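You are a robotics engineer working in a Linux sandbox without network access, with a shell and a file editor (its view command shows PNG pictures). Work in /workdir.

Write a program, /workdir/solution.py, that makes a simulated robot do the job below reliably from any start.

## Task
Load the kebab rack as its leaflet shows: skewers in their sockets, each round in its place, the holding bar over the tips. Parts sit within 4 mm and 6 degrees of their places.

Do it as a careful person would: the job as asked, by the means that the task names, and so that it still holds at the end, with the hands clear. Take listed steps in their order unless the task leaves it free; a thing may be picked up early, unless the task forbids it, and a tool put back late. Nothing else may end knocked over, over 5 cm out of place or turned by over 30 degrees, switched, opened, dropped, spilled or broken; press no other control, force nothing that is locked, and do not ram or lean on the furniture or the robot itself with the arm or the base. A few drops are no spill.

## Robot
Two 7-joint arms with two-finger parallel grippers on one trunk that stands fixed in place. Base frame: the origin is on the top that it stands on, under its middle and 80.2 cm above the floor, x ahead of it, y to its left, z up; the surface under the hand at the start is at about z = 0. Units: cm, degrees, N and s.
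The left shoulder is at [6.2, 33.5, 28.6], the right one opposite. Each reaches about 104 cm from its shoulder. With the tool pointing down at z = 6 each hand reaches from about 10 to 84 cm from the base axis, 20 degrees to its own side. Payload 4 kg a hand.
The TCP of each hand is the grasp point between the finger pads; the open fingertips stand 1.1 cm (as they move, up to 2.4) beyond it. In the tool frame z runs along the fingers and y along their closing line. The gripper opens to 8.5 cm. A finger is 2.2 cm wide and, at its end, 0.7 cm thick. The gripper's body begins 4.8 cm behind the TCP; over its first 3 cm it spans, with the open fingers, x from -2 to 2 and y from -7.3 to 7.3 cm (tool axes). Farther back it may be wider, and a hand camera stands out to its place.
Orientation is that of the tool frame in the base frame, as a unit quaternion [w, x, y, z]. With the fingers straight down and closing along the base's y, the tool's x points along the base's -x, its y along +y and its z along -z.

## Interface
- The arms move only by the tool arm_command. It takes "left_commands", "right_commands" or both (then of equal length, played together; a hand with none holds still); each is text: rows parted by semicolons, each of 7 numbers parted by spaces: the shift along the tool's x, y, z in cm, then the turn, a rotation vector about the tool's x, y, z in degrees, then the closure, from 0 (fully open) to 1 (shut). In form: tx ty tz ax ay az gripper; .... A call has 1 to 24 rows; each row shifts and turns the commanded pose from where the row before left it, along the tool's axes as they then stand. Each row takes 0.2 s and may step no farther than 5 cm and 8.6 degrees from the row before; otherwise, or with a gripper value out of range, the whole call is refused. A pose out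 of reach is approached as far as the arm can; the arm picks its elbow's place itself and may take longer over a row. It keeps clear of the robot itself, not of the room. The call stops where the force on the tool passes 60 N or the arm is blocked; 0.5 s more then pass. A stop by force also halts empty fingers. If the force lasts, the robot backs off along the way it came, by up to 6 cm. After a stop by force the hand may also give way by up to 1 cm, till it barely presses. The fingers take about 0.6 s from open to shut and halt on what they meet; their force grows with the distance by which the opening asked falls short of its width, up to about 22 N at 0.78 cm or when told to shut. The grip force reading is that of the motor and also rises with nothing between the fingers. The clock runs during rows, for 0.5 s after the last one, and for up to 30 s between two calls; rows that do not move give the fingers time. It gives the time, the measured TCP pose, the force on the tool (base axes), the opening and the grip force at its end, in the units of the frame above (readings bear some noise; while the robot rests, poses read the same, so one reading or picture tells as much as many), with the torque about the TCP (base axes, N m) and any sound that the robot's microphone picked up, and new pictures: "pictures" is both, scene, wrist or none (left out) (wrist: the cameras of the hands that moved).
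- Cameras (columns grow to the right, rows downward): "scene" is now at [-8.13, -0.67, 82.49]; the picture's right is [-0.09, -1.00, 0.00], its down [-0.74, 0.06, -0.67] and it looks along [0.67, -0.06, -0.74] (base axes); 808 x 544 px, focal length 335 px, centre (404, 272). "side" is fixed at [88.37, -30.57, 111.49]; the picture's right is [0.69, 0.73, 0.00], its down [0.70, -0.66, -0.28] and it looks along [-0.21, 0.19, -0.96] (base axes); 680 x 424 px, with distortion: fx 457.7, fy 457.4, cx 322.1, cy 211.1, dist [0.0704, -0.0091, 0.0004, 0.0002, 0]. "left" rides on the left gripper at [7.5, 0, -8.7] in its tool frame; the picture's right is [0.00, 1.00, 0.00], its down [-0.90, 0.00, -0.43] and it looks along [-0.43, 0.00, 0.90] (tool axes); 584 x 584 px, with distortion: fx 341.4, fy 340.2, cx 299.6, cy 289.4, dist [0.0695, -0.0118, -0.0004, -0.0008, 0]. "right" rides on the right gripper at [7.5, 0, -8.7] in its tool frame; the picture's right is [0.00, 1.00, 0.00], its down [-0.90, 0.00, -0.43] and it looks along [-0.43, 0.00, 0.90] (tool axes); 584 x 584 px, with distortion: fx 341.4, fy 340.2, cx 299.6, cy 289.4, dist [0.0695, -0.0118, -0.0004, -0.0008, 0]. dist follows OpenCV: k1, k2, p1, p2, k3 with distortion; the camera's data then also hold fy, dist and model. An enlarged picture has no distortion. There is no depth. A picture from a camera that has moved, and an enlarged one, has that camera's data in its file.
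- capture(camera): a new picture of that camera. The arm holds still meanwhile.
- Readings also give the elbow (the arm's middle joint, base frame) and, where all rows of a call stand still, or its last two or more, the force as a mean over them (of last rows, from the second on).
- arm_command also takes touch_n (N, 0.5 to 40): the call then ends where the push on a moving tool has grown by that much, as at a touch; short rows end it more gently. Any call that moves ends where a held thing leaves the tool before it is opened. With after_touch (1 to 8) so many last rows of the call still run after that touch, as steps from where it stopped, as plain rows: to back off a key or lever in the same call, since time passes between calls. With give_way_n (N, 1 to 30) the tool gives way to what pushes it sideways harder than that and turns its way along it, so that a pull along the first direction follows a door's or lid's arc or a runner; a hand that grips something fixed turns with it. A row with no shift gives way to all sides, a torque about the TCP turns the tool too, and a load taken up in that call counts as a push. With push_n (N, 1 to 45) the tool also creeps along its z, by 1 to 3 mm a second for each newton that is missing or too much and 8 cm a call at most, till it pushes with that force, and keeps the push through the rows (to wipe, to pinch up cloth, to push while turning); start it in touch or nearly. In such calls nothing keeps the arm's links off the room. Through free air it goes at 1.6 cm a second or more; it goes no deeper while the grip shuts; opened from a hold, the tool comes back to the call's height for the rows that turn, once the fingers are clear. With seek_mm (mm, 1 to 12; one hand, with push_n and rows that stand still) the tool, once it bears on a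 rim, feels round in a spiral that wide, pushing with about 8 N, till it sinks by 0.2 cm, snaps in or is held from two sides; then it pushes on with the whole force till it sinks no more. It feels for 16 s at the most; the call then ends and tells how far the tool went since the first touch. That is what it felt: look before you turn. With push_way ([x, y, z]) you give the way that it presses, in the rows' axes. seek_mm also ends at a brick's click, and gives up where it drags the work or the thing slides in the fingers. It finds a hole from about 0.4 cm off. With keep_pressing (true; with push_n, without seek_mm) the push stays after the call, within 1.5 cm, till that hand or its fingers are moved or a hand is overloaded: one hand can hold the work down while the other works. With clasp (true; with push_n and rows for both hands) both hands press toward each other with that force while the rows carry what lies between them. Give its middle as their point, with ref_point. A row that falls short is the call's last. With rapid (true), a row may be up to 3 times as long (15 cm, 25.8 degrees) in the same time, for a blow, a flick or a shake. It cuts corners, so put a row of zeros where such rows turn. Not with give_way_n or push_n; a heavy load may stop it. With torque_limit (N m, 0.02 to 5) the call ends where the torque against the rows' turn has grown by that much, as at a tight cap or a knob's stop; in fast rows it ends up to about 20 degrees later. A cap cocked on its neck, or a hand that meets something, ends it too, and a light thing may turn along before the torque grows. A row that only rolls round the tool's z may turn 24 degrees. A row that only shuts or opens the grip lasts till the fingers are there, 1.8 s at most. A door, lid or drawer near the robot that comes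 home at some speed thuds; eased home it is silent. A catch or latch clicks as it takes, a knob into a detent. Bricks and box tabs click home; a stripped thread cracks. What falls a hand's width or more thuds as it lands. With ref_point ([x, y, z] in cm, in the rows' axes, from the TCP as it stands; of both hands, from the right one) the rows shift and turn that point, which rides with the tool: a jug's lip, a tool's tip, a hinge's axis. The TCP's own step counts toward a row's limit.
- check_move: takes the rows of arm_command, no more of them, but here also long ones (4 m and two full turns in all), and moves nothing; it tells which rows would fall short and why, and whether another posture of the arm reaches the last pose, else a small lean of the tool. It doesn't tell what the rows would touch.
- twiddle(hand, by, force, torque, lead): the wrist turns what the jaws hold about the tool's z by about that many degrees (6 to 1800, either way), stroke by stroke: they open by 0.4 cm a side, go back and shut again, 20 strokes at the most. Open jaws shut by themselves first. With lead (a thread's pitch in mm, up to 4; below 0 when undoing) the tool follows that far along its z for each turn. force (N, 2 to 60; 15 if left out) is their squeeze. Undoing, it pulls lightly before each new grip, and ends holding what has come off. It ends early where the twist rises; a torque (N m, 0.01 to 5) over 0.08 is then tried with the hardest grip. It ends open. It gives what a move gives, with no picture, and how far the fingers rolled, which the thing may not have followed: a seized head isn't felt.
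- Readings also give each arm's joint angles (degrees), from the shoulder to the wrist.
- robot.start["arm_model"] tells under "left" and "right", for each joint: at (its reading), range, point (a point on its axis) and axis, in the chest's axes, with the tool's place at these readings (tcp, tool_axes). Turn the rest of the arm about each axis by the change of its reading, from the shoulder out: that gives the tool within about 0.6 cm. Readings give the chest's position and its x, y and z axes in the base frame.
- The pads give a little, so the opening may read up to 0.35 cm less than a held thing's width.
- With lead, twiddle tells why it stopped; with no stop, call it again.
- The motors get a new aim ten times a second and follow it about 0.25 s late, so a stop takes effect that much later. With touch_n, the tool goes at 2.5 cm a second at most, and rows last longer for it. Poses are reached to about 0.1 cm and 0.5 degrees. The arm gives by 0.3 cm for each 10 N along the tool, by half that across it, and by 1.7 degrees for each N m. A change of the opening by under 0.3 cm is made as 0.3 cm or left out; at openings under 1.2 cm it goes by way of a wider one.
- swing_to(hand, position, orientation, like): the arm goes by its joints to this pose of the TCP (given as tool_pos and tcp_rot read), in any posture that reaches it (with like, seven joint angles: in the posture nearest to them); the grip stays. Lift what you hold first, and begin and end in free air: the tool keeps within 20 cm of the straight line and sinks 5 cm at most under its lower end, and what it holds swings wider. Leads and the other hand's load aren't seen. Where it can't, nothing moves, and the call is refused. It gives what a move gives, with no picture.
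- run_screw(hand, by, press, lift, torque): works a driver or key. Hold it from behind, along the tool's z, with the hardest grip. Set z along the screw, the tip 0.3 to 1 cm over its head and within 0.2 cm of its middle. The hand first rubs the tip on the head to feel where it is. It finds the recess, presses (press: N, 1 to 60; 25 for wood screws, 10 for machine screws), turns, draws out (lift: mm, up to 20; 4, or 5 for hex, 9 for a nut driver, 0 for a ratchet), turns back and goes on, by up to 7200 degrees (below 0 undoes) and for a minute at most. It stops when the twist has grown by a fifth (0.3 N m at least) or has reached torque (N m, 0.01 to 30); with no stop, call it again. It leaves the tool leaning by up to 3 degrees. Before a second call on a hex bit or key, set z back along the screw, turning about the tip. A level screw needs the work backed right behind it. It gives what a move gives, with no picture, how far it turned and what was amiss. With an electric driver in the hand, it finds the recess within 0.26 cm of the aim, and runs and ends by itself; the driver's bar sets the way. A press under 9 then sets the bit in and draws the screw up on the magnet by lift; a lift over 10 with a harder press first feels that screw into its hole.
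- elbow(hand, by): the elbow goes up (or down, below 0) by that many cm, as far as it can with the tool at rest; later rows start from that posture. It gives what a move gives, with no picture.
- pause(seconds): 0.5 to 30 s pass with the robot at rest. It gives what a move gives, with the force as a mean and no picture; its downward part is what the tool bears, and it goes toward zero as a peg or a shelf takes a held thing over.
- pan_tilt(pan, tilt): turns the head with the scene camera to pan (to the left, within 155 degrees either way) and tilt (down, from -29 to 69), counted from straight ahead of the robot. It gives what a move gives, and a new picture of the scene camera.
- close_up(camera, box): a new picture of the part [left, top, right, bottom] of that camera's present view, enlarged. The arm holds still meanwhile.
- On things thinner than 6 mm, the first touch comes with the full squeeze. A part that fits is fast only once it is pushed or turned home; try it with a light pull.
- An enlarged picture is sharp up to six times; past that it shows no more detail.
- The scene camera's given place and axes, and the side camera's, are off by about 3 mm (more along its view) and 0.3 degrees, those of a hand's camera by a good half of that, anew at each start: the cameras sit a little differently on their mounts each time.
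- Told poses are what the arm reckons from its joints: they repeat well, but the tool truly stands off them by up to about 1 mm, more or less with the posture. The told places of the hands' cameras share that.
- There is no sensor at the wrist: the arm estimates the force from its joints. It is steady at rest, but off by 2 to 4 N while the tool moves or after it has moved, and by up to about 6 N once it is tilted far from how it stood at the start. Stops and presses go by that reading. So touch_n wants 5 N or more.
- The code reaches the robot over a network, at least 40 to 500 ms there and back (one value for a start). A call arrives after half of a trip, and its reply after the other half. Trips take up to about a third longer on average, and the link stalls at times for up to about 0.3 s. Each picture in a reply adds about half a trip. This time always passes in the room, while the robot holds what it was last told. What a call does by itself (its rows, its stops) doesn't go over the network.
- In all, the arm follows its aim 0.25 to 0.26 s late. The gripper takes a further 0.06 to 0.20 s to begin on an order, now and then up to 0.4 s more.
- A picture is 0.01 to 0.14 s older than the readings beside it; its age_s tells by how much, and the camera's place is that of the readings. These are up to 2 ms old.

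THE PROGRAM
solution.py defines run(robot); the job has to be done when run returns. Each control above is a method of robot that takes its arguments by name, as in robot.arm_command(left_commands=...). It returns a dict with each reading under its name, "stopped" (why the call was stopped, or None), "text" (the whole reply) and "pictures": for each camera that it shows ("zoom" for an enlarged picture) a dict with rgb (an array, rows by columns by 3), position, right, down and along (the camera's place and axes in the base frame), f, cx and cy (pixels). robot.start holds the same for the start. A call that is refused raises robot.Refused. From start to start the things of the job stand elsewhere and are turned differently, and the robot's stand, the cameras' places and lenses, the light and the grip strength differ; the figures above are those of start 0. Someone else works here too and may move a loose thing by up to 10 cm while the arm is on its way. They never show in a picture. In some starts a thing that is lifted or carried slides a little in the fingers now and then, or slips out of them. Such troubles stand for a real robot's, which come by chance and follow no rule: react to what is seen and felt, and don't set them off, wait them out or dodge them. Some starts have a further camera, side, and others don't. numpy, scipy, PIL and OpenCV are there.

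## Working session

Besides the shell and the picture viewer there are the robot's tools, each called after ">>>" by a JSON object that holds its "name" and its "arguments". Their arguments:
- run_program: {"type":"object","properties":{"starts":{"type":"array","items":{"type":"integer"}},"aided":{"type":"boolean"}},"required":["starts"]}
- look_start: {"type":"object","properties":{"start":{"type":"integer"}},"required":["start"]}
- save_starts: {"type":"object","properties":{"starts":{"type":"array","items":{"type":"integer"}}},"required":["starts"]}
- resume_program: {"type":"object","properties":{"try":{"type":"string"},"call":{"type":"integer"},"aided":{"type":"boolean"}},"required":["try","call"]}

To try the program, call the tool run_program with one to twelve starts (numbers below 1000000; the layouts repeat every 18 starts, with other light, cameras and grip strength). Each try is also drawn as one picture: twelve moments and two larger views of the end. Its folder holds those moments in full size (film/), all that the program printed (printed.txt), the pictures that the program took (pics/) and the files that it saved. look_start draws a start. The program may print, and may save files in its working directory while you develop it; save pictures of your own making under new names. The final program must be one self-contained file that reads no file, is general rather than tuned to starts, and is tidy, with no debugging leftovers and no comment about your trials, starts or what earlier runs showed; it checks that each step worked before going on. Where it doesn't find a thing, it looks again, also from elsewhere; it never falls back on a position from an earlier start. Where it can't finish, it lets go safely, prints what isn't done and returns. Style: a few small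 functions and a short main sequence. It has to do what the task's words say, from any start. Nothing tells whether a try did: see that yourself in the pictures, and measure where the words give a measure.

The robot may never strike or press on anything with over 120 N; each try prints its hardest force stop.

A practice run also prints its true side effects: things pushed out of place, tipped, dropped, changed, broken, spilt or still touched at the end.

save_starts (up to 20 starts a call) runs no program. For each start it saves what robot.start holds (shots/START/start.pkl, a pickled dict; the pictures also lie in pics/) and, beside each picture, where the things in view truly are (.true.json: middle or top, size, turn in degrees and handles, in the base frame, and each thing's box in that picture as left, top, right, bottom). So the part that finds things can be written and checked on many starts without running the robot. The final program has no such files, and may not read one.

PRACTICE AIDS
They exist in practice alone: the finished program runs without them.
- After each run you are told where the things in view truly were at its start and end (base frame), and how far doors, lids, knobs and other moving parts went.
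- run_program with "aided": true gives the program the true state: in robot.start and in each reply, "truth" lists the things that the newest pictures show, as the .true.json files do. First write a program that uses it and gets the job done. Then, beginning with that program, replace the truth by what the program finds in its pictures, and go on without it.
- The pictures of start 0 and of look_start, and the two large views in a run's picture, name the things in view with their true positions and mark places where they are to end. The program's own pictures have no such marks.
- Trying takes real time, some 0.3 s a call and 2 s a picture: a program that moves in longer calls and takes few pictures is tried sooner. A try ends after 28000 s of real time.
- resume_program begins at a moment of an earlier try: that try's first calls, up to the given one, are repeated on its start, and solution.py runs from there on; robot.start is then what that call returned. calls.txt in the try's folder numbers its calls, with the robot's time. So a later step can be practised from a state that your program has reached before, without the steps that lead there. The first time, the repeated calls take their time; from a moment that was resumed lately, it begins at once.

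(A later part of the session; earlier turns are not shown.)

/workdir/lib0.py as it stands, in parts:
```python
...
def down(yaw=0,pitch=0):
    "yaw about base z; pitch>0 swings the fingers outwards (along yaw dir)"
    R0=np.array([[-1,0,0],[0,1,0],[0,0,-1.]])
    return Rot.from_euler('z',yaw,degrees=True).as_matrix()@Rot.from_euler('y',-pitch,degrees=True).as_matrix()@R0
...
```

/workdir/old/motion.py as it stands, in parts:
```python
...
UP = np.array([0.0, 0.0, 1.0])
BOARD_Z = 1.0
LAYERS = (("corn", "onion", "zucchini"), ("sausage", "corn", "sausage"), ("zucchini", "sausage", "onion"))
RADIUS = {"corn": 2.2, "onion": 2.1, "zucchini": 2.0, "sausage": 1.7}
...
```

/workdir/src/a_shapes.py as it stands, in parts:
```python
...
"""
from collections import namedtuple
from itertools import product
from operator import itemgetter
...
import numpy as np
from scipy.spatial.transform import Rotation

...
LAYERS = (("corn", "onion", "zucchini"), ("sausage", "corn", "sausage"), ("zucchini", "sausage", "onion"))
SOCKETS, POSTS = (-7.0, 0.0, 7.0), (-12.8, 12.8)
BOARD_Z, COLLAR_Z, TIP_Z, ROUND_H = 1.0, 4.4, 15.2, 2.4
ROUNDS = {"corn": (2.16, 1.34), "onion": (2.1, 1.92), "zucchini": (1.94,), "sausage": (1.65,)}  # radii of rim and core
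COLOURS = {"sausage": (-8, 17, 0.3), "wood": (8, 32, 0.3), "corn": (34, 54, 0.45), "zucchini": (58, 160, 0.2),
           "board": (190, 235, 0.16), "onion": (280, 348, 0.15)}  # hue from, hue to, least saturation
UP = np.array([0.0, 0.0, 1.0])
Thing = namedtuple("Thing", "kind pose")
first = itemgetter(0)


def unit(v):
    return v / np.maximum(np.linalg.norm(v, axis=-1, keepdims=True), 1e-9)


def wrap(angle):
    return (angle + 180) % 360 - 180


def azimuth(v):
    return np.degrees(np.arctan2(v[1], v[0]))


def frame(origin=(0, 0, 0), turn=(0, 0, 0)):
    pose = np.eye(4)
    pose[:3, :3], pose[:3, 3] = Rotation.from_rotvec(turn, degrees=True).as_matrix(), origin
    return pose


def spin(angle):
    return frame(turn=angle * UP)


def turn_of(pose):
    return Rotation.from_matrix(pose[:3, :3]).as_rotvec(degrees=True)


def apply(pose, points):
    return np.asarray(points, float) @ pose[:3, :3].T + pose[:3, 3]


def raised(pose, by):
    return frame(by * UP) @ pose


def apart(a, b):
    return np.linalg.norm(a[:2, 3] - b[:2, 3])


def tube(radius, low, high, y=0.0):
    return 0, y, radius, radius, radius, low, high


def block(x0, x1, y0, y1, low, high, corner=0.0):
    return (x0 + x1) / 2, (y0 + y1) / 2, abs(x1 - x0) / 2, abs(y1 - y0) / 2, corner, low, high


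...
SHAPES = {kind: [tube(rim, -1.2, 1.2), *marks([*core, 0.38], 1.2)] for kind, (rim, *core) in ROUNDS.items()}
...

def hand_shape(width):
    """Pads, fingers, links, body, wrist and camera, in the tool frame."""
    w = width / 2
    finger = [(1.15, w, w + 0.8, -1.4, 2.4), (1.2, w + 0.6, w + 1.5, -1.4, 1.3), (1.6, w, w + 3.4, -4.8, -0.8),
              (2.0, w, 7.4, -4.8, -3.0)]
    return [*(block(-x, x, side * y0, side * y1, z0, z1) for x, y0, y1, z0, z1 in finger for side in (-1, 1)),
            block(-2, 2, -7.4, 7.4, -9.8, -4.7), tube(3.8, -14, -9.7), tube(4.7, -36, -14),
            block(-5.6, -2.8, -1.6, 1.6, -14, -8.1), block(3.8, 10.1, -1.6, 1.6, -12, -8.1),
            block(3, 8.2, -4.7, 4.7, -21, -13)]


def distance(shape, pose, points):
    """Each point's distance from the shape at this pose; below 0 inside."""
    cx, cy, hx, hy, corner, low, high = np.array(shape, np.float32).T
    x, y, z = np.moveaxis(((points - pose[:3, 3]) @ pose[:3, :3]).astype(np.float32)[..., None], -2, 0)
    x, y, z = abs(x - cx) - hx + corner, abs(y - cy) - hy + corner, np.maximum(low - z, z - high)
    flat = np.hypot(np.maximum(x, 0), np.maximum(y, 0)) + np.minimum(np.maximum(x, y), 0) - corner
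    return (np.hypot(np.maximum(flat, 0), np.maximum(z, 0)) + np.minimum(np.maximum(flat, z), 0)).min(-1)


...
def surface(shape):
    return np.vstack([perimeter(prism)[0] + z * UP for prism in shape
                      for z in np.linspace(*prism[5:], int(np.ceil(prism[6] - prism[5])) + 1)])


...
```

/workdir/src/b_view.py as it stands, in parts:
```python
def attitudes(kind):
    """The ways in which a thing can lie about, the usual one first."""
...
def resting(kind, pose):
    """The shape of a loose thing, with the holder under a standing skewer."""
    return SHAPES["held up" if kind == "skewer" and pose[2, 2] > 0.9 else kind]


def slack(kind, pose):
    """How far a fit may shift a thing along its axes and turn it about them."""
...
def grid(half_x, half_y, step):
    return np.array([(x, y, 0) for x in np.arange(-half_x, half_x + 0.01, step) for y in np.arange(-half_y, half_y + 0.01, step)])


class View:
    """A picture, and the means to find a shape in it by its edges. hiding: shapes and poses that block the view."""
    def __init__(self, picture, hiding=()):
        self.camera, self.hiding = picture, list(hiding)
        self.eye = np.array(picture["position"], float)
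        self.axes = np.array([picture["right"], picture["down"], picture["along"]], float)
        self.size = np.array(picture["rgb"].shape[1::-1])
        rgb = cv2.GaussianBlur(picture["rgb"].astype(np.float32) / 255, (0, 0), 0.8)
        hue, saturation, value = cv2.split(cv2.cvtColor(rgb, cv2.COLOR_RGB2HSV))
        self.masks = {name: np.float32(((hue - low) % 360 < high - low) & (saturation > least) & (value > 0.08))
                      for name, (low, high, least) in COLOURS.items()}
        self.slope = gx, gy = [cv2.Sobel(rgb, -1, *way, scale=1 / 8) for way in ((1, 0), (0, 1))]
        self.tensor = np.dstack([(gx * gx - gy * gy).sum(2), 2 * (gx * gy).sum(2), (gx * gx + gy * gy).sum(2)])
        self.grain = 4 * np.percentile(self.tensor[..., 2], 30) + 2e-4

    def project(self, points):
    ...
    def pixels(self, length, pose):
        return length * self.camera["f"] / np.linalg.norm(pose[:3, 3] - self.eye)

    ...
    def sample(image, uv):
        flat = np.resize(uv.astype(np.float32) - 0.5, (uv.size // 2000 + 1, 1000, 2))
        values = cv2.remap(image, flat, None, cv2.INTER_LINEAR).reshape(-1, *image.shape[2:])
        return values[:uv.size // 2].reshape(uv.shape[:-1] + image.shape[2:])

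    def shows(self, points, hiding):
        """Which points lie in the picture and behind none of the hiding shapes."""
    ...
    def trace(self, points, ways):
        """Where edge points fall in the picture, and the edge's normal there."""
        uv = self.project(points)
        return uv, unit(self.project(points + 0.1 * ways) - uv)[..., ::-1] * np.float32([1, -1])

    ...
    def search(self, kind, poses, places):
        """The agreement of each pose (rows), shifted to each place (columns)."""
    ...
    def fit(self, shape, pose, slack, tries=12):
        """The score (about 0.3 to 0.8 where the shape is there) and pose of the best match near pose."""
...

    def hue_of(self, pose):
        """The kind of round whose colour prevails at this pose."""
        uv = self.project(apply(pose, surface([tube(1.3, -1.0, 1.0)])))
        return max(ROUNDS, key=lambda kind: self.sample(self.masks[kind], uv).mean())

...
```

View /workdir/v/a.png

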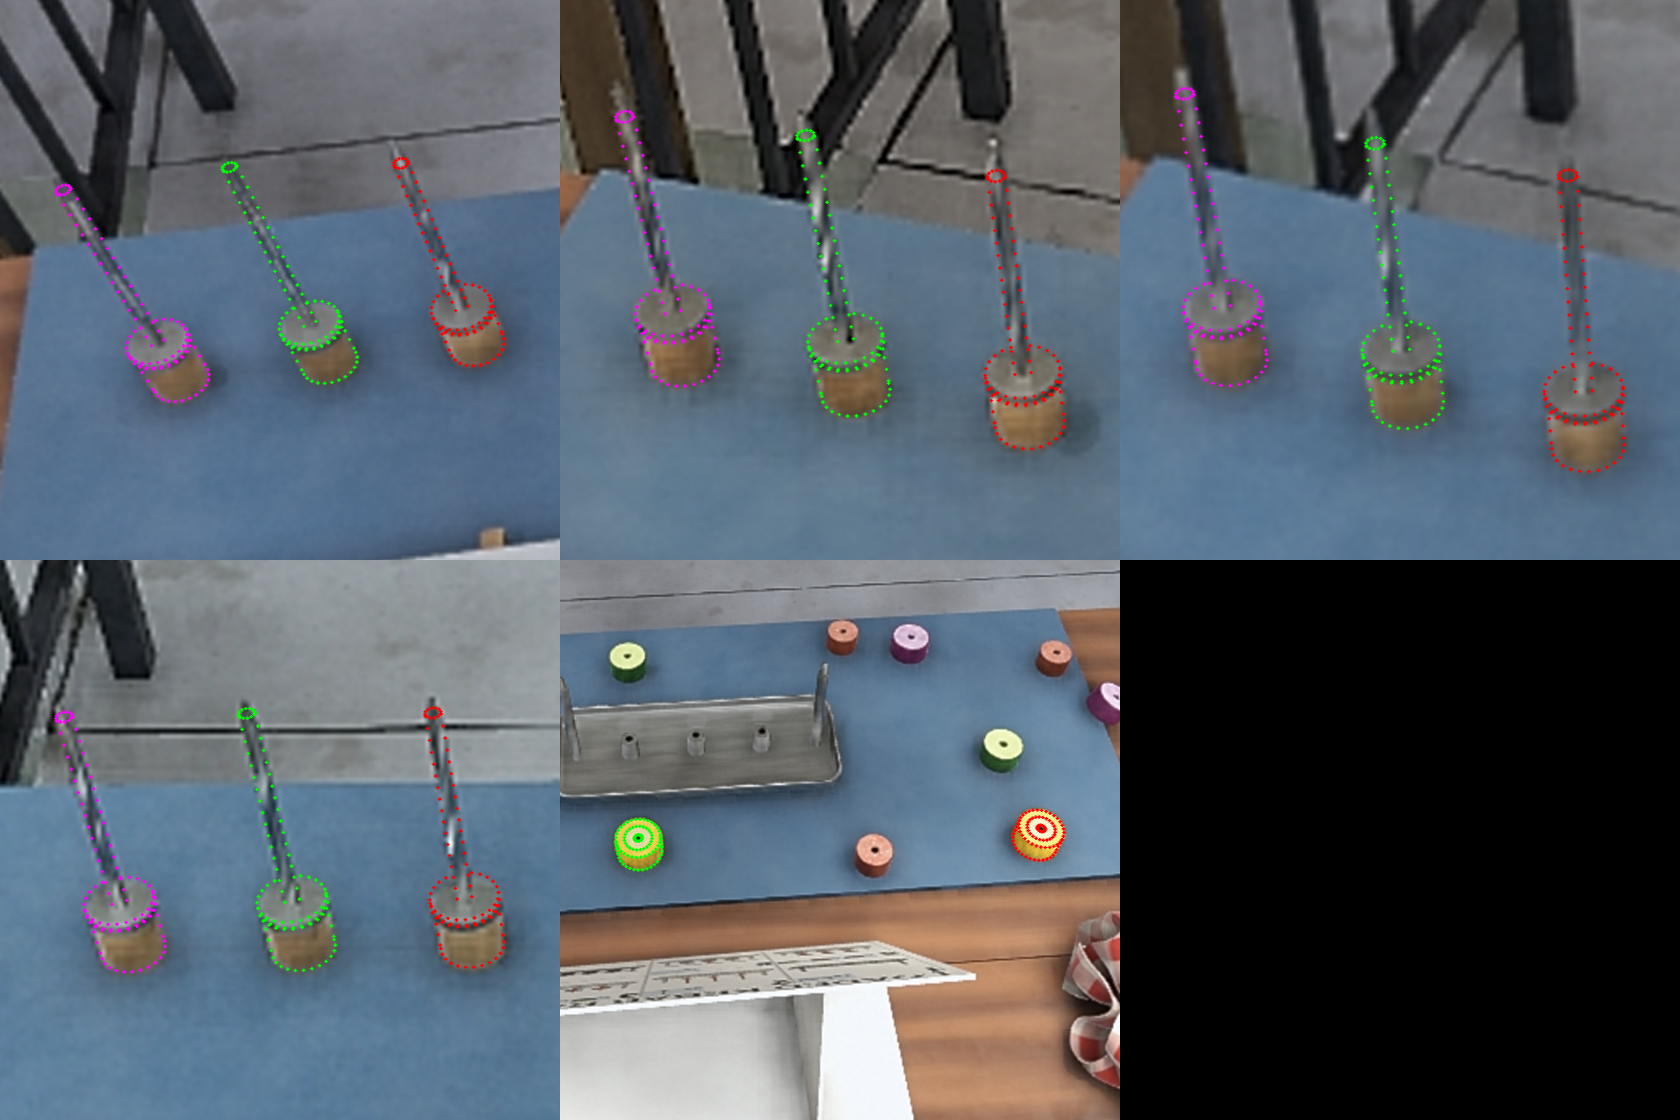

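```bash
cd /workdir && python - <<'EOF'
s=open('src/b_view.py').read()
s=s.replace('''        self.masks = {name: np.float32(((hue - low) % 360 < high - low) & (saturation > least) & (value > 0.08))
                      for name, (low, high, least) in COLOURS.items()}
''','''        exposed = (value > 0.08) & (rgb[..., 1] < 0.95)
        self.masks = {name: np.float32(((hue - low) % 360 < high - low) & (saturation > least) & exposed)
                      for name, (low, high, least) in COLOURS.items()}
        self.masks["steel"] = 1 - self.masks["board"] - self.masks["wood"]
''')
i=s.index('    def hue_of(')
s=s[:i]+'''    def tint(self, kind, pose):
        """How much of a round at this pose has this kind's colour."""
        return self.sample(self.masks[kind], self.project(apply(pose, surface([tube(r, -1, 1) for r in (1, 1.8)])))).mean()

    def locate(self, kind, poses, near, reach):
        """The score and pose of a thing within reach of that point that lies in one of these poses."""
        places = grid(reach, reach, 0.33) + near * (1 - UP)
        scores, found = self.search(kind, poses, places), []
        for i in {0, *scores.max(1).argsort()[-5:]}:
            pose = frame(places[scores[i].argmax()]) @ poses[i]
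            score, pose = self.fit(resting(kind, pose), pose, slack(kind, pose), tries=4)
            found.append((score * (1.15 if i == 0 else 1), pose))
        return max(found, key=first)

    def spot(self, kind, poses, places):
        """The scores and poses of the things of this kind that show at these places."""
        uv, blur = self.project(places + 2.6 * UP), self.pixels(0.8, frame(places.mean(0)))
        tint, busy = (self.sample(cv2.GaussianBlur(image, (0, 0), blur), uv)
                      for image in (self.masks.get(kind, self.masks["steel"]), self.tensor[..., 2]))
        places = places[(tint > 0.05) & (busy > self.grain)]
        places = places[self.shows(places + 2.6 * UP, self.hiding)]
        scores, found = self.search(kind, poses, places).max(0) if len(places) else np.zeros(1), []
        while len(found) < 6 and scores.max() > SURE[kind]:
            peak = places[scores.argmax()]
            scores[np.linalg.norm(places - peak, axis=1) < 3] = 0
            found.append(self.locate(kind, poses, peak, 1.0))
        return [(score, pose) for score, pose in found if score > SURE[kind]
                and (kind not in ROUNDS or kind == max(ROUNDS, key=lambda other: self.tint(other, pose)))]

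    def box(self, points):
        uv = self.project(points)
        return [int(edge) for edge in (*np.clip(uv.min(0), 0, self.size - 20), *np.clip(uv.max(0), 20, self.size))]
'''
open('src/b_view.py','w').write(s)
s=open('src/a_shapes.py').read()
s=s.replace('''UP = np.array''','''SURE = {"rack": 0.16, "skewer": 0.25, "bar": 0.3, **dict.fromkeys(ROUNDS, 0.3)}  # least score of a true match
UP = np.array''')
s=s.replace('''def unit(v):''','''class Mishap(Exception):
    """A step did not work out."""


def unit(v):''')
s=s.replace('''def tube(''','''def between(a, b):
    """The pose b as seen from the pose a."""
    return np.linalg.inv(a) @ b


def tube(''')
s=s.replace('''def distance(shape''','''def corners(shape):
    return np.array([corner for cx, cy, hx, hy, _, low, high in shape
                     for corner in product((cx - hx, cx + hx), (cy - hy, cy + hy), (low, high))])


def distance(shape''')
open('src/a_shapes.py','w').write(s)
EOF
cat > src/c_arm.py <<'EOF'


def facing(heading, lean=0.0):
    """Fingers down, the camera on the side of heading, and the fingertips swung that way by lean."""
    return spin(heading) @ frame(turn=(0, -lean, 0)) @ frame(turn=(180, 0, 0))


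class Arm:
    """One arm: aim is its commanded pose, pose the measured one, load the thing that it holds, in the tool frame."""

    UPPER, FORE, HAND = 42.1, 31.4, 31.0
    ELBOW_UP = [-14, 10, 0, 85, 0, 85, 44]

    def __init__(self, robot, name):
        self.robot, self.name, self.side = robot, name, 1 if name == "left" else -1
        self.shoulder = np.add(robot.start["chest position"], robot.start["arm_model"][name]["point"][1])
        self.home = frame((40, 46 * self.side, 38)) @ facing(-30 * self.side)
        self.width, self.load = 8.5, None
        self.read(robot.start)
        self.aim = self.pose

    def read(self, reply):
        self.pose = frame(reply[self.name + "_tool_pos"])
        self.pose[:3, :3] = Rotation.from_quat(np.roll(reply[self.name + "_tcp_rot"], -1)).as_matrix()
        self.opening = reply[self.name + "_opening"]
        return reply

    def ease(self, tool):
        """Degrees left to the nearest joint's end at this pose, with the elbow up; below 0 out of reach."""
        wrist = tool[:3, 3] - self.HAND * tool[:3, 2] - self.shoulder
        span = np.linalg.norm(wrist)
        if not 24.5 < span < self.UPPER + self.FORE:
            return -1.0
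        bend = np.degrees(np.arccos((span ** 2 - self.UPPER ** 2 - self.FORE ** 2) / (2 * self.UPPER * self.FORE)))
        dip = np.arccos((span ** 2 + self.FORE ** 2 - self.UPPER ** 2) / (2 * span * self.FORE))
        fore = np.cos(dip) * wrist / span - np.sin(dip) * unit(UP - wrist * wrist[2] / span ** 2)
        pitch = np.degrees(np.arccos(fore @ tool[:3, 2]))
        roll = np.degrees(np.arccos(np.clip(-unit(np.cross(fore, tool[:3, 2])) @ tool[:3, 1], -1, 1)))
        return min(bend - 12, 145 - bend, 117 - pitch, pitch - 10, (165 - roll) / 2)

    def heading(self, tool):
        """The tool's heading, counted so that a turn from one heading to another never passes the wrist's stop."""
        out = azimuth(tool[:3, 3] - self.HAND * tool[:3, 2] - self.shoulder)
        return out + wrap(azimuth(tool[:3, 1]) + 90 - out)

    def path(self, goals, step):
        """Poses along straight lines from the aim through the goals."""
        poses = [self.aim]
        for b in goals:
            a = poses[-1]
            heading, swing, shift = self.heading(a), self.heading(b) - self.heading(a), b[:3, 3] - a[:3, 3]
            tip = turn_of(between(spin(-heading) @ a, spin(-heading - swing) @ b))
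            count = int(max(np.linalg.norm(shift) / step, (abs(swing) + np.linalg.norm(tip)) / 7.5)) + 1
            poses += [frame(a[:3, 3] + t * shift) @ spin(t * swing) @ frame(-a[:3, 3]) @ a @ frame(turn=t * tip)
                      for t in np.arange(1, count + 1) / count] + [b]
        return poses

    def go(self, *goals, step=3.0, **options):
        """Moves through the goals; tells whether it got there. A load that has left the fingers is forgotten."""
        poses, closure = self.path(goals, step)[:-1], 1 - self.width / 8.5
        rows = [" ".join(f"{value:.4f}" for value in (*move[:3, 3], *turn_of(move), closure))
                for move in map(between, poses, poses[1:])]
        for i in range(0, len(rows), 24):
            reply = self.read(self.robot.arm_command(**{self.name + "_commands": "; ".join(rows[i:i + 24])}, **options))
            self.aim = poses[min(i + 24, len(rows))]
            if self.load and self.opening < 0.5 * THICKNESS[self.load.kind]:
                self.load = None
            if reply["stopped"] or np.linalg.norm(self.aim[:3, 3] - self.pose[:3, 3]) > 0.8:
                self.aim = self.pose
                return False
        return True

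    def jaws(self, width):
        self.width, self.load = width, None
        self.go(self.aim)

    def rise(self, height):
        """Goes straight up toward that height, as far as the arm reaches with ease."""
        tops = [raised(self.aim, by) for by in np.arange(height - self.aim[2, 3], 0, -1.0)]
        self.go(next((top for top in tops if self.ease(top) > 4), self.aim), step=2.0)

    def swing_home(self):
        quaternion = np.roll(Rotation.from_matrix(self.home[:3, :3]).as_quat(), 1).tolist()
        self.read(self.robot.swing_to(hand=self.name, position=self.home[:3, 3].tolist(), orientation=quaternion,
                                      like=self.ELBOW_UP))
        self.aim = self.pose

    def look(self, box=None):
        reply = self.read(self.robot.close_up(camera=self.name, box=box) if box else self.robot.capture(camera=self.name))
        hiding = [(hand_shape(self.opening - 0.15 * (self.opening > 1))[:9], self.pose)]
        return View(reply["pictures"]["zoom" if box else self.name], hiding)
EOF
cat > src/d_bench.py <<'EOF'


class Bench:
    """What is known of the table: the board, the rack with what is on it, the loose things, and the room left free."""

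    def __init__(self, robot):
        self.robot, self.arms = robot, [Arm(robot, "left"), Arm(robot, "right")]
        self.board = self.rack = None
        self.loaded, self.loose, self.fixtures = list(SHAPES["rack"]), [], [np.zeros((0, 3))]
        self.wanted = Counter(kind for kind, _ in SLOTS)
        self.head_error = np.zeros(3)

    def head_view(self, box=None):
        reply = self.robot.close_up(camera="scene", box=box) if box else self.robot.capture(camera="scene")
        picture = reply["pictures"]["zoom" if box else "scene"]
        return View({**picture, "position": picture["position"] - self.head_error})

    def find_board(self):
        """Finds the blue board; its frame has y along it and x away from the robot."""
        places = grid(60, 90, 0.5) + [65, 0, BOARD_Z]
        for pan in (None, 0, 45, -45):
            if pan is not None:
                self.robot.pan_tilt(pan=pan, tilt=48)
            view = self.head_view()
            blue = np.uint8(view.sample(view.masks["board"], view.project(places)) > 0.5).reshape(241, -1)
            _, labels = cv2.connectedComponents(cv2.morphologyEx(blue, cv2.MORPH_OPEN, np.ones((5, 5))))
            patch = places[labels.ravel() == np.bincount(labels.ravel(), blue.ravel()).argmax()]
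            centre, size, angle = cv2.minAreaRect(np.float32(patch[:, :2]))
            if 70 < max(size) < 110 and view.shows(patch, ()).all():
                self.board = outward(frame((*centre, 0), (angle + 90 * (size[0] > size[1])) * UP))
                self.half = np.sort(size) / 2
                self.note_clutter(view)
                return
        raise Mishap("the board is not in sight")

    def note_clutter(self, view):
        """Whatever isn't bare table behind the board, the leaflet above all, is kept clear of."""
        points = apply(self.board, [(-self.half[0] - back, y, z) for back in range(2, 30, 2) for y in range(-60, 61, 2)
                                    for z in range(1, 26, 2) if z < 2 * back])
        bare = cv2.erode(cv2.medianBlur(view.masks["wood"] + view.masks["board"], 3), np.ones((3, 3)))
        self.fixtures.append(points[view.sample(bare, view.project(points)) < 0.5])

    def sightings(self):
        """Batches of views of the board, each with the margin round it to search: from the head, then from the hands."""
        self.park()
        whole, stations = self.head_view(), np.linspace(-0.62, 0.62, 3) * self.half[1]
        tiles = [self.head_view(whole.box(apply(self.board, corners([block(-24, 20, y - 26, y + 26, 0, 7)])))) for y in stations]
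        yield tiles, 3
        yield tiles + [whole], 15
        for y in np.linspace(-0.75, 0.75, 4) * self.half[1]:
            yield [self.look_down(apply(self.board, (0, y, 0)))], 15

    def survey(self, thorough=False):
        """Finds the rack and the things that are still to go on it, looking from more places while any are missing."""
        found, self.loose = {kind: [] for kind in +self.wanted}, []
        for views, margin in self.sightings():
            places = apply(self.board, grid(*(self.half + margin), 0.5))
            if self.rack is None and not self.find_rack(views, places):
                continue
            for view in views:
                view.hiding.append((self.loaded, self.rack))
            for kind, matches in found.items():
                if thorough or sum(thing.kind == kind for thing in self.loose) < self.wanted[kind]:
                    poses = attitudes(kind)[:1 if kind == "skewer" and margin < 5 else None]
                    matches += [match for view in views for match in view.spot(kind, poses, places)]
            self.loose = [Thing(kind, pose) for kind in found for pose in distinct(found[kind])[:self.wanted[kind]]]
            if len(self.loose) == sum(self.wanted.values()) and not thorough:
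                break
        if self.rack is None:
            raise Mishap("the rack is not in sight")

    def find_rack(self, views, places):
        """Finds the rack in these views, and again from close by, which also tells how far off the head's camera is."""
        for rough in distinct([match for view in views for match in view.spot("rack", attitudes("rack"), places)]):
            rough = outward(rough)
            score, rack = self.look_down(rough[:3, 3]).locate("rack", [raised(rough, -rough[2, 3])], rough[:3, 3], 2.5)
            if score > SURE["rack"]:
                error = (rough - rack)[:3, 3] * (1 - UP)
                self.rack, self.board, self.head_error = rack, frame(-error) @ self.board, self.head_error + error
                for view in views:
                    view.eye -= error
                return True
        return False

    def look_down(self, point):
        """A hand's view of the board about that point, from well above everything."""
        options = [(min(arm.ease(tool), 35) - apart(tool, arm.aim) / 20, arm, tool) for arm in self.arms
                   for heading in range(0, 360, 20)
                   for tool in [frame(point * (1 - UP) + 26 * UP) @ facing(heading, 25) @ frame((-10, 0, -3))]]
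        _, arm, tool = max(options, key=first)
        self.travel(arm, tool, 8.5)
        return arm.look()

    def obstacles(self, arm, near, reach, but=None):
        """Points on all that stands within reach of the pose near, other than this arm and the thing but."""
        other = self.arms[arm is self.arms[0]]
        things = [(resting(*thing), thing.pose) for thing in self.loose if thing is not but] + [(hand_shape(8.5), other.home)]
        things += [] if self.rack is None else [(self.loaded, self.rack)]
        points = np.vstack(self.fixtures + [apply(pose, surface(shape)) for shape, pose in things])
        return points[np.linalg.norm(points[:, :2] - near[:2, 3], axis=1) < reach]

    def over_floor(self, tool, width):
        """The tool's pose, raised as far as it takes to keep the hand off the board and the table."""
        points = apply(tool, corners(hand_shape(width)))
        on_board = np.all(abs(apply(np.linalg.inv(self.board), points)[:, :2]) < self.half + 0.5, 1)
        return raised(tool, max(0, (BOARD_Z * on_board + 0.15 - points[:, 2]).max()))

    def travel(self, arm, goal, width=None):
        """Takes the hand and its load to the goal by the shortest of some ways that is in reach and clear of everything."""
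        self.park(but=arm)
        arm.width = width or arm.width
        load, line = arm.load, arm.path([goal], 1.0)
        points = self.obstacles(arm, line[len(line) // 2], apart(arm.aim, goal) / 2 + 32)
        tree, across = cKDTree(points), unit(np.cross(UP, (goal - arm.aim)[:3, 3]))
        shapes = [(hand_shape(max(arm.width, arm.opening)), np.eye(4))] + ([(SHAPES[load.kind], load.pose)] if load else [])

        def margin(tool):
            near = points[tree.query_ball_point(apply(tool, (0, 0, -7)), 21)]
            room = min(distance(shape, tool @ pose, near).min(initial=9) for shape, pose in shapes)
            return min(room / 2, arm.ease(tool) / 10)

        def length(way):
            return np.linalg.norm(np.diff([pose[:3, 3] for pose in (arm.aim, *way)], axis=0), axis=1).sum()

        ends = min(1, margin(arm.aim), margin(goal))
        ways = [[frame(side * across + max(0, top - pose[2, 3]) * UP) @ pose for pose in (line[i], line[-1 - j])] + [goal]
                for i, j in product((0, len(line) // 4, len(line) // 2 - 1), repeat=2)
                for top in (0, 17, 21, 24, 28, 33) for side in (0, -6, 6)]
        for least, way in product((0.9 * ends - 0.05, min(0.3, ends - 0.3)), sorted(ways, key=length)):
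            if all(margin(tool) > least for tool in arm.path(way, 1.5)):
                if arm.go(*way) and arm.load is load:
                    return
                raise Mishap(f"the {load.kind} has left the fingers" if arm.load is not load else "the arm was stopped")
        raise Mishap("there is no clear way")

    def park(self, but=None):
        for arm in self.arms:
            if arm is not but and apart(arm.aim, arm.home) + abs(arm.aim - arm.home)[2, 3] > 2:
                self.travel(arm, arm.home, 8.5)
                arm.swing_home()

    def add(self, kind, slot):
        """Notes that a thing now sits in this slot of the rack."""
        self.loaded += [(x, y + slot[1, 3], *section, low + slot[2, 3], high + slot[2, 3]) for x, y, *section, low, high in SHAPES[kind]]
        self.wanted[kind] -= 1


def outward(pose):
    """The same pose, or its half turn: the one whose x points away from the robot."""
    return pose @ spin(180 * (pose[:2, 0] @ pose[:2, 3] < 0))


def distinct(matches):
    """The poses of the matches, the best first, without those that repeat a better one."""
    poses = []
    for _, pose in sorted(matches, key=first, reverse=True):
        if all(apart(pose, other) > 2.5 for other in poses):
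            poses.append(pose)
    return poses
EOF
cat > src/e_steps.py <<'EOF'


def grip_of(kind, lean):
    """The tool's pose in the frame of the thing that it grips with this lean."""
    how = HANDLING[kind]
    return frame(how.height * UP) @ facing(90, lean) @ frame(-how.pad * UP)


def hover_over(kind, tool, goal):
    """Where the tool waits over the goal, a little aside, so that its camera sees both the load and the goal."""
    how = HANDLING[kind]
    return frame(spin(azimuth(tool[:3, 1]) + 90)[:3, :2] @ how.aside) @ raised(tool, how.hover - goal[2, 3])


def comfort(arm, tools, room):
    """Up to about 1, the more so with joints and hand far from their limits; below 0 where it won't do."""
    ease = min(map(arm.ease, tools))
    return min((ease - 3) / 25, (room - 0.25) / 1.5, 1) + ease / 500 * (ease > 3 and room > 0.25)


def grasps(bench, arm, thing, grip):
    """The comfort of each way to take the thing with this grip, and the turn of the thing's frame that goes with it."""
    points, width = bench.obstacles(arm, thing.pose, 30, but=thing), HANDLING[thing.kind].width
    for flip, angle in product((0,) if thing.kind == "skewer" else (0, 180), HANDLING[thing.kind].angles):
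        twist = frame(turn=(0, flip, 0)) @ spin(angle)
        tool = thing.pose @ twist @ grip
        if tool[2, 2] < -0.5 and arm.ease(tool) > 0:
            lifted = bench.over_floor(tool, width)
            room = distance(hand_shape(width), lifted, points).min(initial=9)
            yield comfort(arm, [lifted, raised(lifted, LOOK)], room) - 2 * abs(tool[2, 1]) - (lifted - tool)[2, 3] ** 2, twist


def seats(bench, arm, kind, grip, goal, slide):
    """The comfort of each way to bring a gripped thing to the goal, its pose there, and how far above it to let go."""
    points, hand = bench.obstacles(arm, goal, 30), hand_shape(HANDLING[kind].width - 0.7)
    for angle in HANDLING[kind].angles:
        tool = goal @ spin(angle) @ grip
        for drop in np.arange(0, slide + 0.01, 0.4) if arm.ease(tool) > 0 else ():
            room = distance(hand, raised(tool, drop), points).min(initial=9)
            if room > 0.6:
                tools = [tool, hover_over(kind, tool, goal), raised(tool, HANDLING[kind].hover - goal[2, 3])]
                yield comfort(arm, tools, room + slide) * (1 - drop / 10), spin(angle), drop
                break


def free_spots(bench, arm, kind):
    """Poses in which a thing can be put down on the board, near the rack."""
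    points = bench.obstacles(arm, bench.rack, 60)
    poses = [frame(spot) @ frame(-bench.rack[:3, 3]) @ bench.rack @ HANDLING[kind].lying
             for spot in sorted(apply(bench.board, grid(*(bench.half - 6), 6)), key=lambda spot: apart(frame(spot), bench.rack))]
    shape = SHAPES[kind] if kind == "bar" else [tube(9 if kind == "skewer" else 2, -2, 2)]
    return [pose for pose in poses if distance(shape, pose, points).min(initial=9) > 3
            and distance([block(-6, 6, -15, 15, 0, 9)], bench.rack, pose[:3, 3]) > 3][:6]


def make_plan(bench, kind, slot):
    """The best way to take a thing of this kind to its slot, or failing that to a spot from where that can be done."""
    how, things = HANDLING[kind], [thing for thing in bench.loose if thing.kind == kind]
    for leans, direct in ((how.leans, True), (how.leans + how.odd_leans, False)):
        plans = []
        for arm, (rank, lean) in product(bench.arms, enumerate(leans)):
            grip = grip_of(kind, lean)
            ease, twist, thing = max(((*grasp, thing) for thing in things for grasp in grasps(bench, arm, thing, grip)),
                                     key=first, default=(-1, None, None))
            if ease > 0:
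                for goal in [bench.rack @ slot] if direct else free_spots(bench, arm, kind):
                    slide = 6 * (direct and kind in ROUNDS)
                    for seat, turn, drop in seats(bench, arm, kind, grip, goal, slide):
                        score = min(ease, seat) + 0.3 * (ease + seat) - 0.1 * rank - apart(thing.pose, arm.home) / 150
                        plans += [(score, Plan(arm, thing, twist, grip, between(bench.rack, goal) @ turn, drop, direct))] * (seat > 0)
        if plans:
            return max(plans, key=first)[1]
    raise Mishap(f"no {kind} is in reach" if things else f"no {kind} is in sight")


def pick(bench, plan):
    """Looks at the thing from above and takes it. Tells whether it did; if it lies otherwise than planned, it only notes that."""
    arm, (kind, pose), width = plan.arm, plan.thing, HANDLING[plan.thing.kind].width
    bench.travel(arm, raised(pose @ plan.twist @ plan.grip, LOOK), width)
    score, seen = arm.look().locate(kind, attitudes(kind), pose[:3, 3], 3.0)
    if score < SURE[kind]:
        raise Mishap(f"the {kind} is not where it was")
    bench.loose = [thing for thing in bench.loose if thing is not plan.thing] + [Thing(kind, seen)]
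    _, twist = max(((np.trace((seen @ twist @ plan.grip)[:3, :3].T @ arm.aim[:3, :3]), twist)
                    for ease, twist in grasps(bench, arm, bench.loose[-1], plan.grip) if ease > 0), key=first, default=(0, None))
    if twist is None or np.linalg.norm(turn_of(between(arm.aim, seen @ twist @ plan.grip))) > 15:
        return False
    tool = bench.over_floor(seen @ twist @ plan.grip, width)
    if not (arm.go(raised(tool, LOOK - 1), raised(tool, HANDLING[kind].near)) and arm.go(tool, touch_n=8)):
        raise Mishap(f"the fingers met something beside the {kind}")
    score, now = arm.look().fit(resting(kind, seen), seen, slack(kind, seen))
    if score < 0.7 * SURE[kind] or apart(now, seen) > 0.6:
        raise Mishap(f"the {kind} has moved")
    arm.jaws(0)
    if abs(arm.opening - THICKNESS[kind]) > 0.1 * THICKNESS[kind] + 0.1:
        arm.jaws(width)
        raise Mishap(f"the fingers missed the {kind}")
    bench.loose.pop()
    bench.fixtures += [apply(seen, surface(resting(kind, seen)[3:]))] if resting(kind, seen) is SHAPES["held up"] else []
    arm.load = Thing(kind, between(arm.pose, seen @ twist))
    if not arm.go(raised(arm.aim, 4), step=1.0) or not arm.load:
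        raise Mishap(f"the {kind} did not come up")
    return True


def sight(bench, arm):
    """Measures the load and the rack from where the hand is, with one camera, so that its errors cancel."""
    kind, view = arm.load.kind, arm.look()
    shape, pose = SHAPES[kind], arm.pose @ arm.load.pose
    close = view if kind == "bar" else arm.look(view.box(apply(pose, surface(shape) * 1.1 + grid(0.7, 0.7, 1.4)[:, None]).reshape(-1, 3)))
    score, pose = close.fit(shape, pose, slack(kind, pose) * 1.5, tries=40)
    if score < 0.7 * SURE[kind]:
        raise Mishap(f"the {kind} can't be made out in the fingers")
    arm.load = Thing(kind, between(arm.pose, pose))
    view.hiding.append((shape, pose))
    score, rack = view.fit(bench.loaded, bench.rack, slack("rack", bench.rack))
    if score < 0.7 * SURE["rack"]:
        bench.rack = None
        raise Mishap("the rack is not where it was")
    bench.rack = rack


def lower(arm, goal, drop):
    """Feels the load down onto the goal; tells whether it went far enough to be let go, or has gone on by itself."""
    how, grip = HANDLING[arm.load.kind], np.linalg.inv(arm.load.pose)
    tool, entry = goal @ grip, how.entry - goal[2, 3]
    if not (arm.go(raised(tool, entry + 1.7)) and arm.go(raised(tool, entry + 0.6), step=0.5, touch_n=8)):
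        return not arm.load
    tool = frame((raised(tool, entry + 0.6) @ between(grip, np.eye(4)) - arm.pose @ np.linalg.inv(grip))[:3, 3] * (1 - UP)) @ tool
    if arm.go(raised(tool, entry - 1.2), step=0.2, touch_n=7):
        arm.go(raised(tool, drop + 0.1), step=0.5, touch_n=7)
    return not arm.load or (arm.pose - tool)[2, 3] < max(0.9, entry - 3)


def place(bench, plan):
    """Brings the load into its slot, lets go and checks that it sits there."""
    arm, kind, how = plan.arm, plan.thing.kind, HANDLING[plan.thing.kind]
    for nudge in ((0, 0, 0), (0, 0, 0), (0, 0.12, 0), (0, -0.12, 0), (0.12, 0, 0), (-0.12, 0, 0)):
        goal = bench.rack @ plan.goal
        bench.travel(arm, hover_over(kind, goal @ np.linalg.inv(arm.load.pose), goal))
        sight(bench, arm)
        goal = bench.rack @ plan.goal
        seated = lower(arm, goal @ frame(nudge), plan.drop)
        if seated:
            arm.jaws(how.width - 0.7)
        arm.rise((goal @ plan.grip)[2, 3] + how.hover - goal[2, 3])
        if not arm.load:
            break
    else:
        raise Mishap(f"the {kind} won't go into its place")
    view = arm.look()
    view.hiding.append((bench.loaded, bench.rack))
    score, pose = view.fit(SHAPES[kind], goal, slack(kind, goal))
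    if score < 0.7 * SURE[kind] or apart(pose, goal) > 0.5 or abs(pose - goal)[2, 3] > 0.8:
        raise Mishap(f"the {kind} does not sit in its place")


def put_down(bench, arm, goal):
    """Sets the load down on the board at the goal."""
    kind = arm.load.kind
    tool = bench.over_floor(goal @ np.linalg.inv(arm.load.pose), HANDLING[kind].width)
    bench.travel(arm, raised(tool, 5))
    arm.go(raised(tool, -0.2), touch_n=6)
    arm.jaws(HANDLING[kind].width)
    arm.rise(tool[2, 3] + LOOK)
    bench.loose.append(Thing(kind, goal))


def let_go(bench):
    """Frees both hands: a load goes onto the board, and the hands up and out of the way."""
    for arm in bench.arms:
        arm.rise(19)
        if arm.load and bench.board is not None:
            kind, grip = arm.load.kind, np.linalg.inv(arm.load.pose)
            goals = [(ease, spot @ turn) for spot in free_spots(bench, arm, kind) for ease, turn, _ in seats(bench, arm, kind, grip, spot, 0)]
            put_down(bench, arm, max(goals, key=first)[1])
            arm.rise(19)
    bench.park()


def fill(bench, kind, slot):
    """Fills one slot of the rack; after a mishap it takes stock and tries again."""
    mishaps = 0
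    for _ in range(12):
        try:
            plan = make_plan(bench, kind, slot)
            if not pick(bench, plan):
                continue
            if plan.direct:
                place(bench, plan)
                return bench.add(kind, slot)
            put_down(bench, plan.arm, bench.rack @ plan.goal)
        except Mishap as mishap:
            print(f"Trying again: {mishap}.")
            mishaps += 1
            let_go(bench)
            bench.survey(thorough=mishaps > 2)
    raise Mishap(f"the {kind} could not be placed")


def run(robot):
    bench, to_do = Bench(robot), list(SLOTS)
    try:
        for arm in bench.arms:
            arm.rise(40)
            arm.swing_home()
        bench.find_board()
        bench.survey()
        while to_do:
            fill(bench, *to_do[0])
            to_do.pop(0)
        bench.park()
        print("The rack is loaded.")
    except (Mishap, robot.Refused) as trouble:
        print(f"Stopped, as {trouble}. Not placed:", ", ".join(kind for kind, _ in to_do) or "nothing")
        with suppress(Mishap, robot.Refused):
            let_go(bench)
EOF
python - <<'EOF'
s=open('/workdir/src/a_shapes.py').read()
s=s.replace('from collections import namedtuple\n','from collections import Counter, namedtuple\nfrom contextlib import suppress\n').replace('from scipy.spatial.transform','from scipy.spatial import cKDTree\nfrom scipy.spatial.transform')
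s=s.replace('first = itemgetter(0)\n','Plan = namedtuple("Plan", "arm thing twist grip goal drop direct")\nfirst = itemgetter(0)\n')
s=s.replace('BOARD_Z, COLLAR_Z, TIP_Z, ROUND_H = 1.0, 4.4, 15.2, 2.4','BOARD_Z = 1.0\nLOOK = 8.0  # how far above a grasp the hand looks at the thing')
s=s.replace('''def hand_shape(width):''','''THICKNESS = {"skewer": 0.6, "bar": 2.6, "corn": 4.2, "onion": 4.15, "zucchini": 3.95, "sausage": 3.35}
SLOTS = [*(("skewer", frame((0, y, 4.2))) for y in SOCKETS),
         *((kind, frame((0, y, 5.6 + 2.4 * level))) for level, layer in enumerate(LAYERS) for y, kind in zip(SOCKETS, layer)),
         ("bar", frame((0, 0, 13.0)))]

# pad, height: the point that is gripped, along the tool and along the thing. width: the opening on the way down.
# near: the height over the grasp from which the hand feels its way. angles: the turns under which the thing is the same.
# leans: grips that can place it; odd_leans: those that can only put it down. lying: its pose on the board.
# hover, entry: its height when it is measured over the rack, and when it first meets it. aside: see hover_over.
Handling = namedtuple("Handling", "pad height width near angles leans odd_leans lying hover entry aside")
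HANDLING = {kind: Handling(1.3, 0.7, THICKNESS[kind] + 1.8, 3, range(0, 360, 10), (25, 32, 17), (40, 0, -35, -45),
                           frame(2.2 * UP), 18.4, 16.4, (-3.5, 0)) for kind in ROUNDS}
HANDLING["skewer"] = Handling(0.8, 7.4, 3.0, 6, range(0, 360, 10), (0, 10, -10, 17, -45), (), frame(2.4 * UP, (96.7, 0, 0)),
                              11.2, 6.6, (-1.5, 0))
HANDLING["bar"] = Handling(1.6, 0.0, 4.6, 2.5, (0, 180), (0, 10, -10, 20, -20), (), frame(1.4 * UP), 18.2, 15.6, (0, 3))


def hand_shape(width):''')
open('/workdir/src/a_shapes.py','w').write(s)
EOF
cat > src/z_debug.py <<'EOF'


# ---------------- development only
import pickle, time, traceback
_N=[0]; _LAST={}; _T0=time.process_time()
np.set_printoptions(precision=2,suppress=True,linewidth=200)
def _say(*a): print(f"[{_LAST.get('clock',0):.0f}]",*a)
class _Spy:
    def __init__(s,r): s.r=r; s.start=r.start; s.Refused=r.Refused
    def __getattr__(s,name):
        def call(**k):
            rep=getattr(s.r,name)(**k)
            _LAST['clock']=rep['clock']; _LAST['rep']=rep
            if rep.get('pictures'):
                _LAST['truth']=rep.get('truth',[]); _N[0]+=1
                for cam,p in rep['pictures'].items():
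                    o=dict(p,truth=_LAST['truth'],cam=k.get('camera'),**{q:rep[q] for q in rep if q.endswith(('_pos','_rot','_opening'))}); o['rgb']=cv2.imencode('.png',p['rgb'])[1]
                    pickle.dump(o,open(f'{_N[0]:03d}.pkl','wb'))
            ex=[l for l in rep['text'].split('\n') if any(w in l for w in ('reach','sound','hear','thud','left the'))]
            if rep['stopped'] or ex:
                h='left' if 'left_commands' in k else 'right'
                _say('   !',name,h,rep['stopped'],ex,rep[h+'_tool_pos'],rep[h+'_ft_force'],'open',rep[h+'_opening'],np.round(rep[h+'_joint angles']))
            return rep
        return call
def _true(kind,pose):
    c=[t for t in _LAST.get('truth',[]) if kind in t['name']]
    if not c: return ''
    mid=apply(pose,(0,0,{'skewer':4.2,'rack':7.6}.get(kind,0)))
    t=min(c,key=lambda t:np.linalg.norm(t['centre']-mid))
    return f"err {mid-t['centre']} truetilt {t['tilt']}"+(f" yawerr {wrap(2*(azimuth(pose[:3,1])-t['yaw']))/2:.1f}" if kind in('bar','rack') else '')
def _tilt(p): return np.degrees(np.arccos(min(1,abs(p[2,2]))))
def _kind(shape): return next((k for k,v in SHAPES.items() if v is shape),'rack').replace('held up','skewer')
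_depth=[0]
def _wrap(owner,name,show,quiet=False):
    f=owner[name] if isinstance(owner,dict) else getattr(owner,name)
    def g(*a,**k):
        _depth[0]+=quiet; t=time.process_time()
        try: out=f(*a,**k)
        finally: _depth[0]-=quiet
        if not _depth[0]: show(out,time.process_time()-t,*a,**k)
        return out
    if isinstance(owner,dict): owner[name]=g
    else: setattr(owner,name,g)
_wrap(View,'fit',lambda o,t,v,shape,pose,*a,**k:_say(f'  fit #{_N[0]}',_kind(shape),f'{o[0]:.2f} moved',between(pose,o[1])[:3,3],f'tilt {_tilt(o[1]):.1f}',_true(_kind(shape),o[1])))
_wrap(View,'locate',lambda o,t,v,kind,*a,**k:_say(f'  locate #{_N[0]}',kind,f'{o[0]:.2f}',o[1][:3,3],f'tilt {_tilt(o[1]):.0f}',_true(kind,o[1])),True)
_wrap(View,'spot',lambda o,t,v,kind,*a,**k:o and _say(f'  spot {kind} {t:.0f}s',*[f'{s:.2f}{p[:2,3].round(1)}t{_tilt(p):.0f}' for s,p in o]),True)
_wrap(Bench,'survey',lambda o,t,b,*a,**k:_say(f'survey {t:.0f}s',len(b.loose),'of',sum(b.wanted.values()),'head',b.head_error))
_wrap(globals(),'make_plan',lambda p,t,*a:_say(f'PLAN {t:.0f}s',p.thing.kind,p.thing.pose[:3,3],p.arm.name,'lean %.0f'%_tilt(p.grip),'h %.0f'%azimuth((p.thing.pose@p.twist@p.grip)[:3,0]),'-> %.0f'%azimuth((a[0].rack@p.goal@p.grip)[:3,0]),p.goal[:3,3],'drop %.1f'%p.drop,'' if p.direct else 'PUT DOWN'))
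_wrap(globals(),'lower',lambda o,t,arm,goal,drop:_say('  lower',o,'off',between(goal,arm.pose@arm.load.pose)[:3,3] if arm.load else None,'F',_LAST['rep'][arm.name+'_ft_force'],'open',arm.opening,'J',np.round(_LAST['rep'][arm.name+'_joint angles'])))
_run=run
def run(robot):
    try: _run(_Spy(robot))
    except Exception: print(traceback.format_exc())
    _say('cpu',round(time.process_time()-_T0))
EOF
cat > mk.sh <<'EOF'
#!/bin/sh
cd /workdir
if [ "$1" = final ]; then cat src/[a-y]_*.py > solution.py; else cat src/*.py > solution.py; fi
python -c "import solution" && wc -l solution.py
EOF
chmod +x mk.sh; ./mk.sh; python -m pyflakes solution.py 2>/dev/null | head
```

```text
876 solution.py
```

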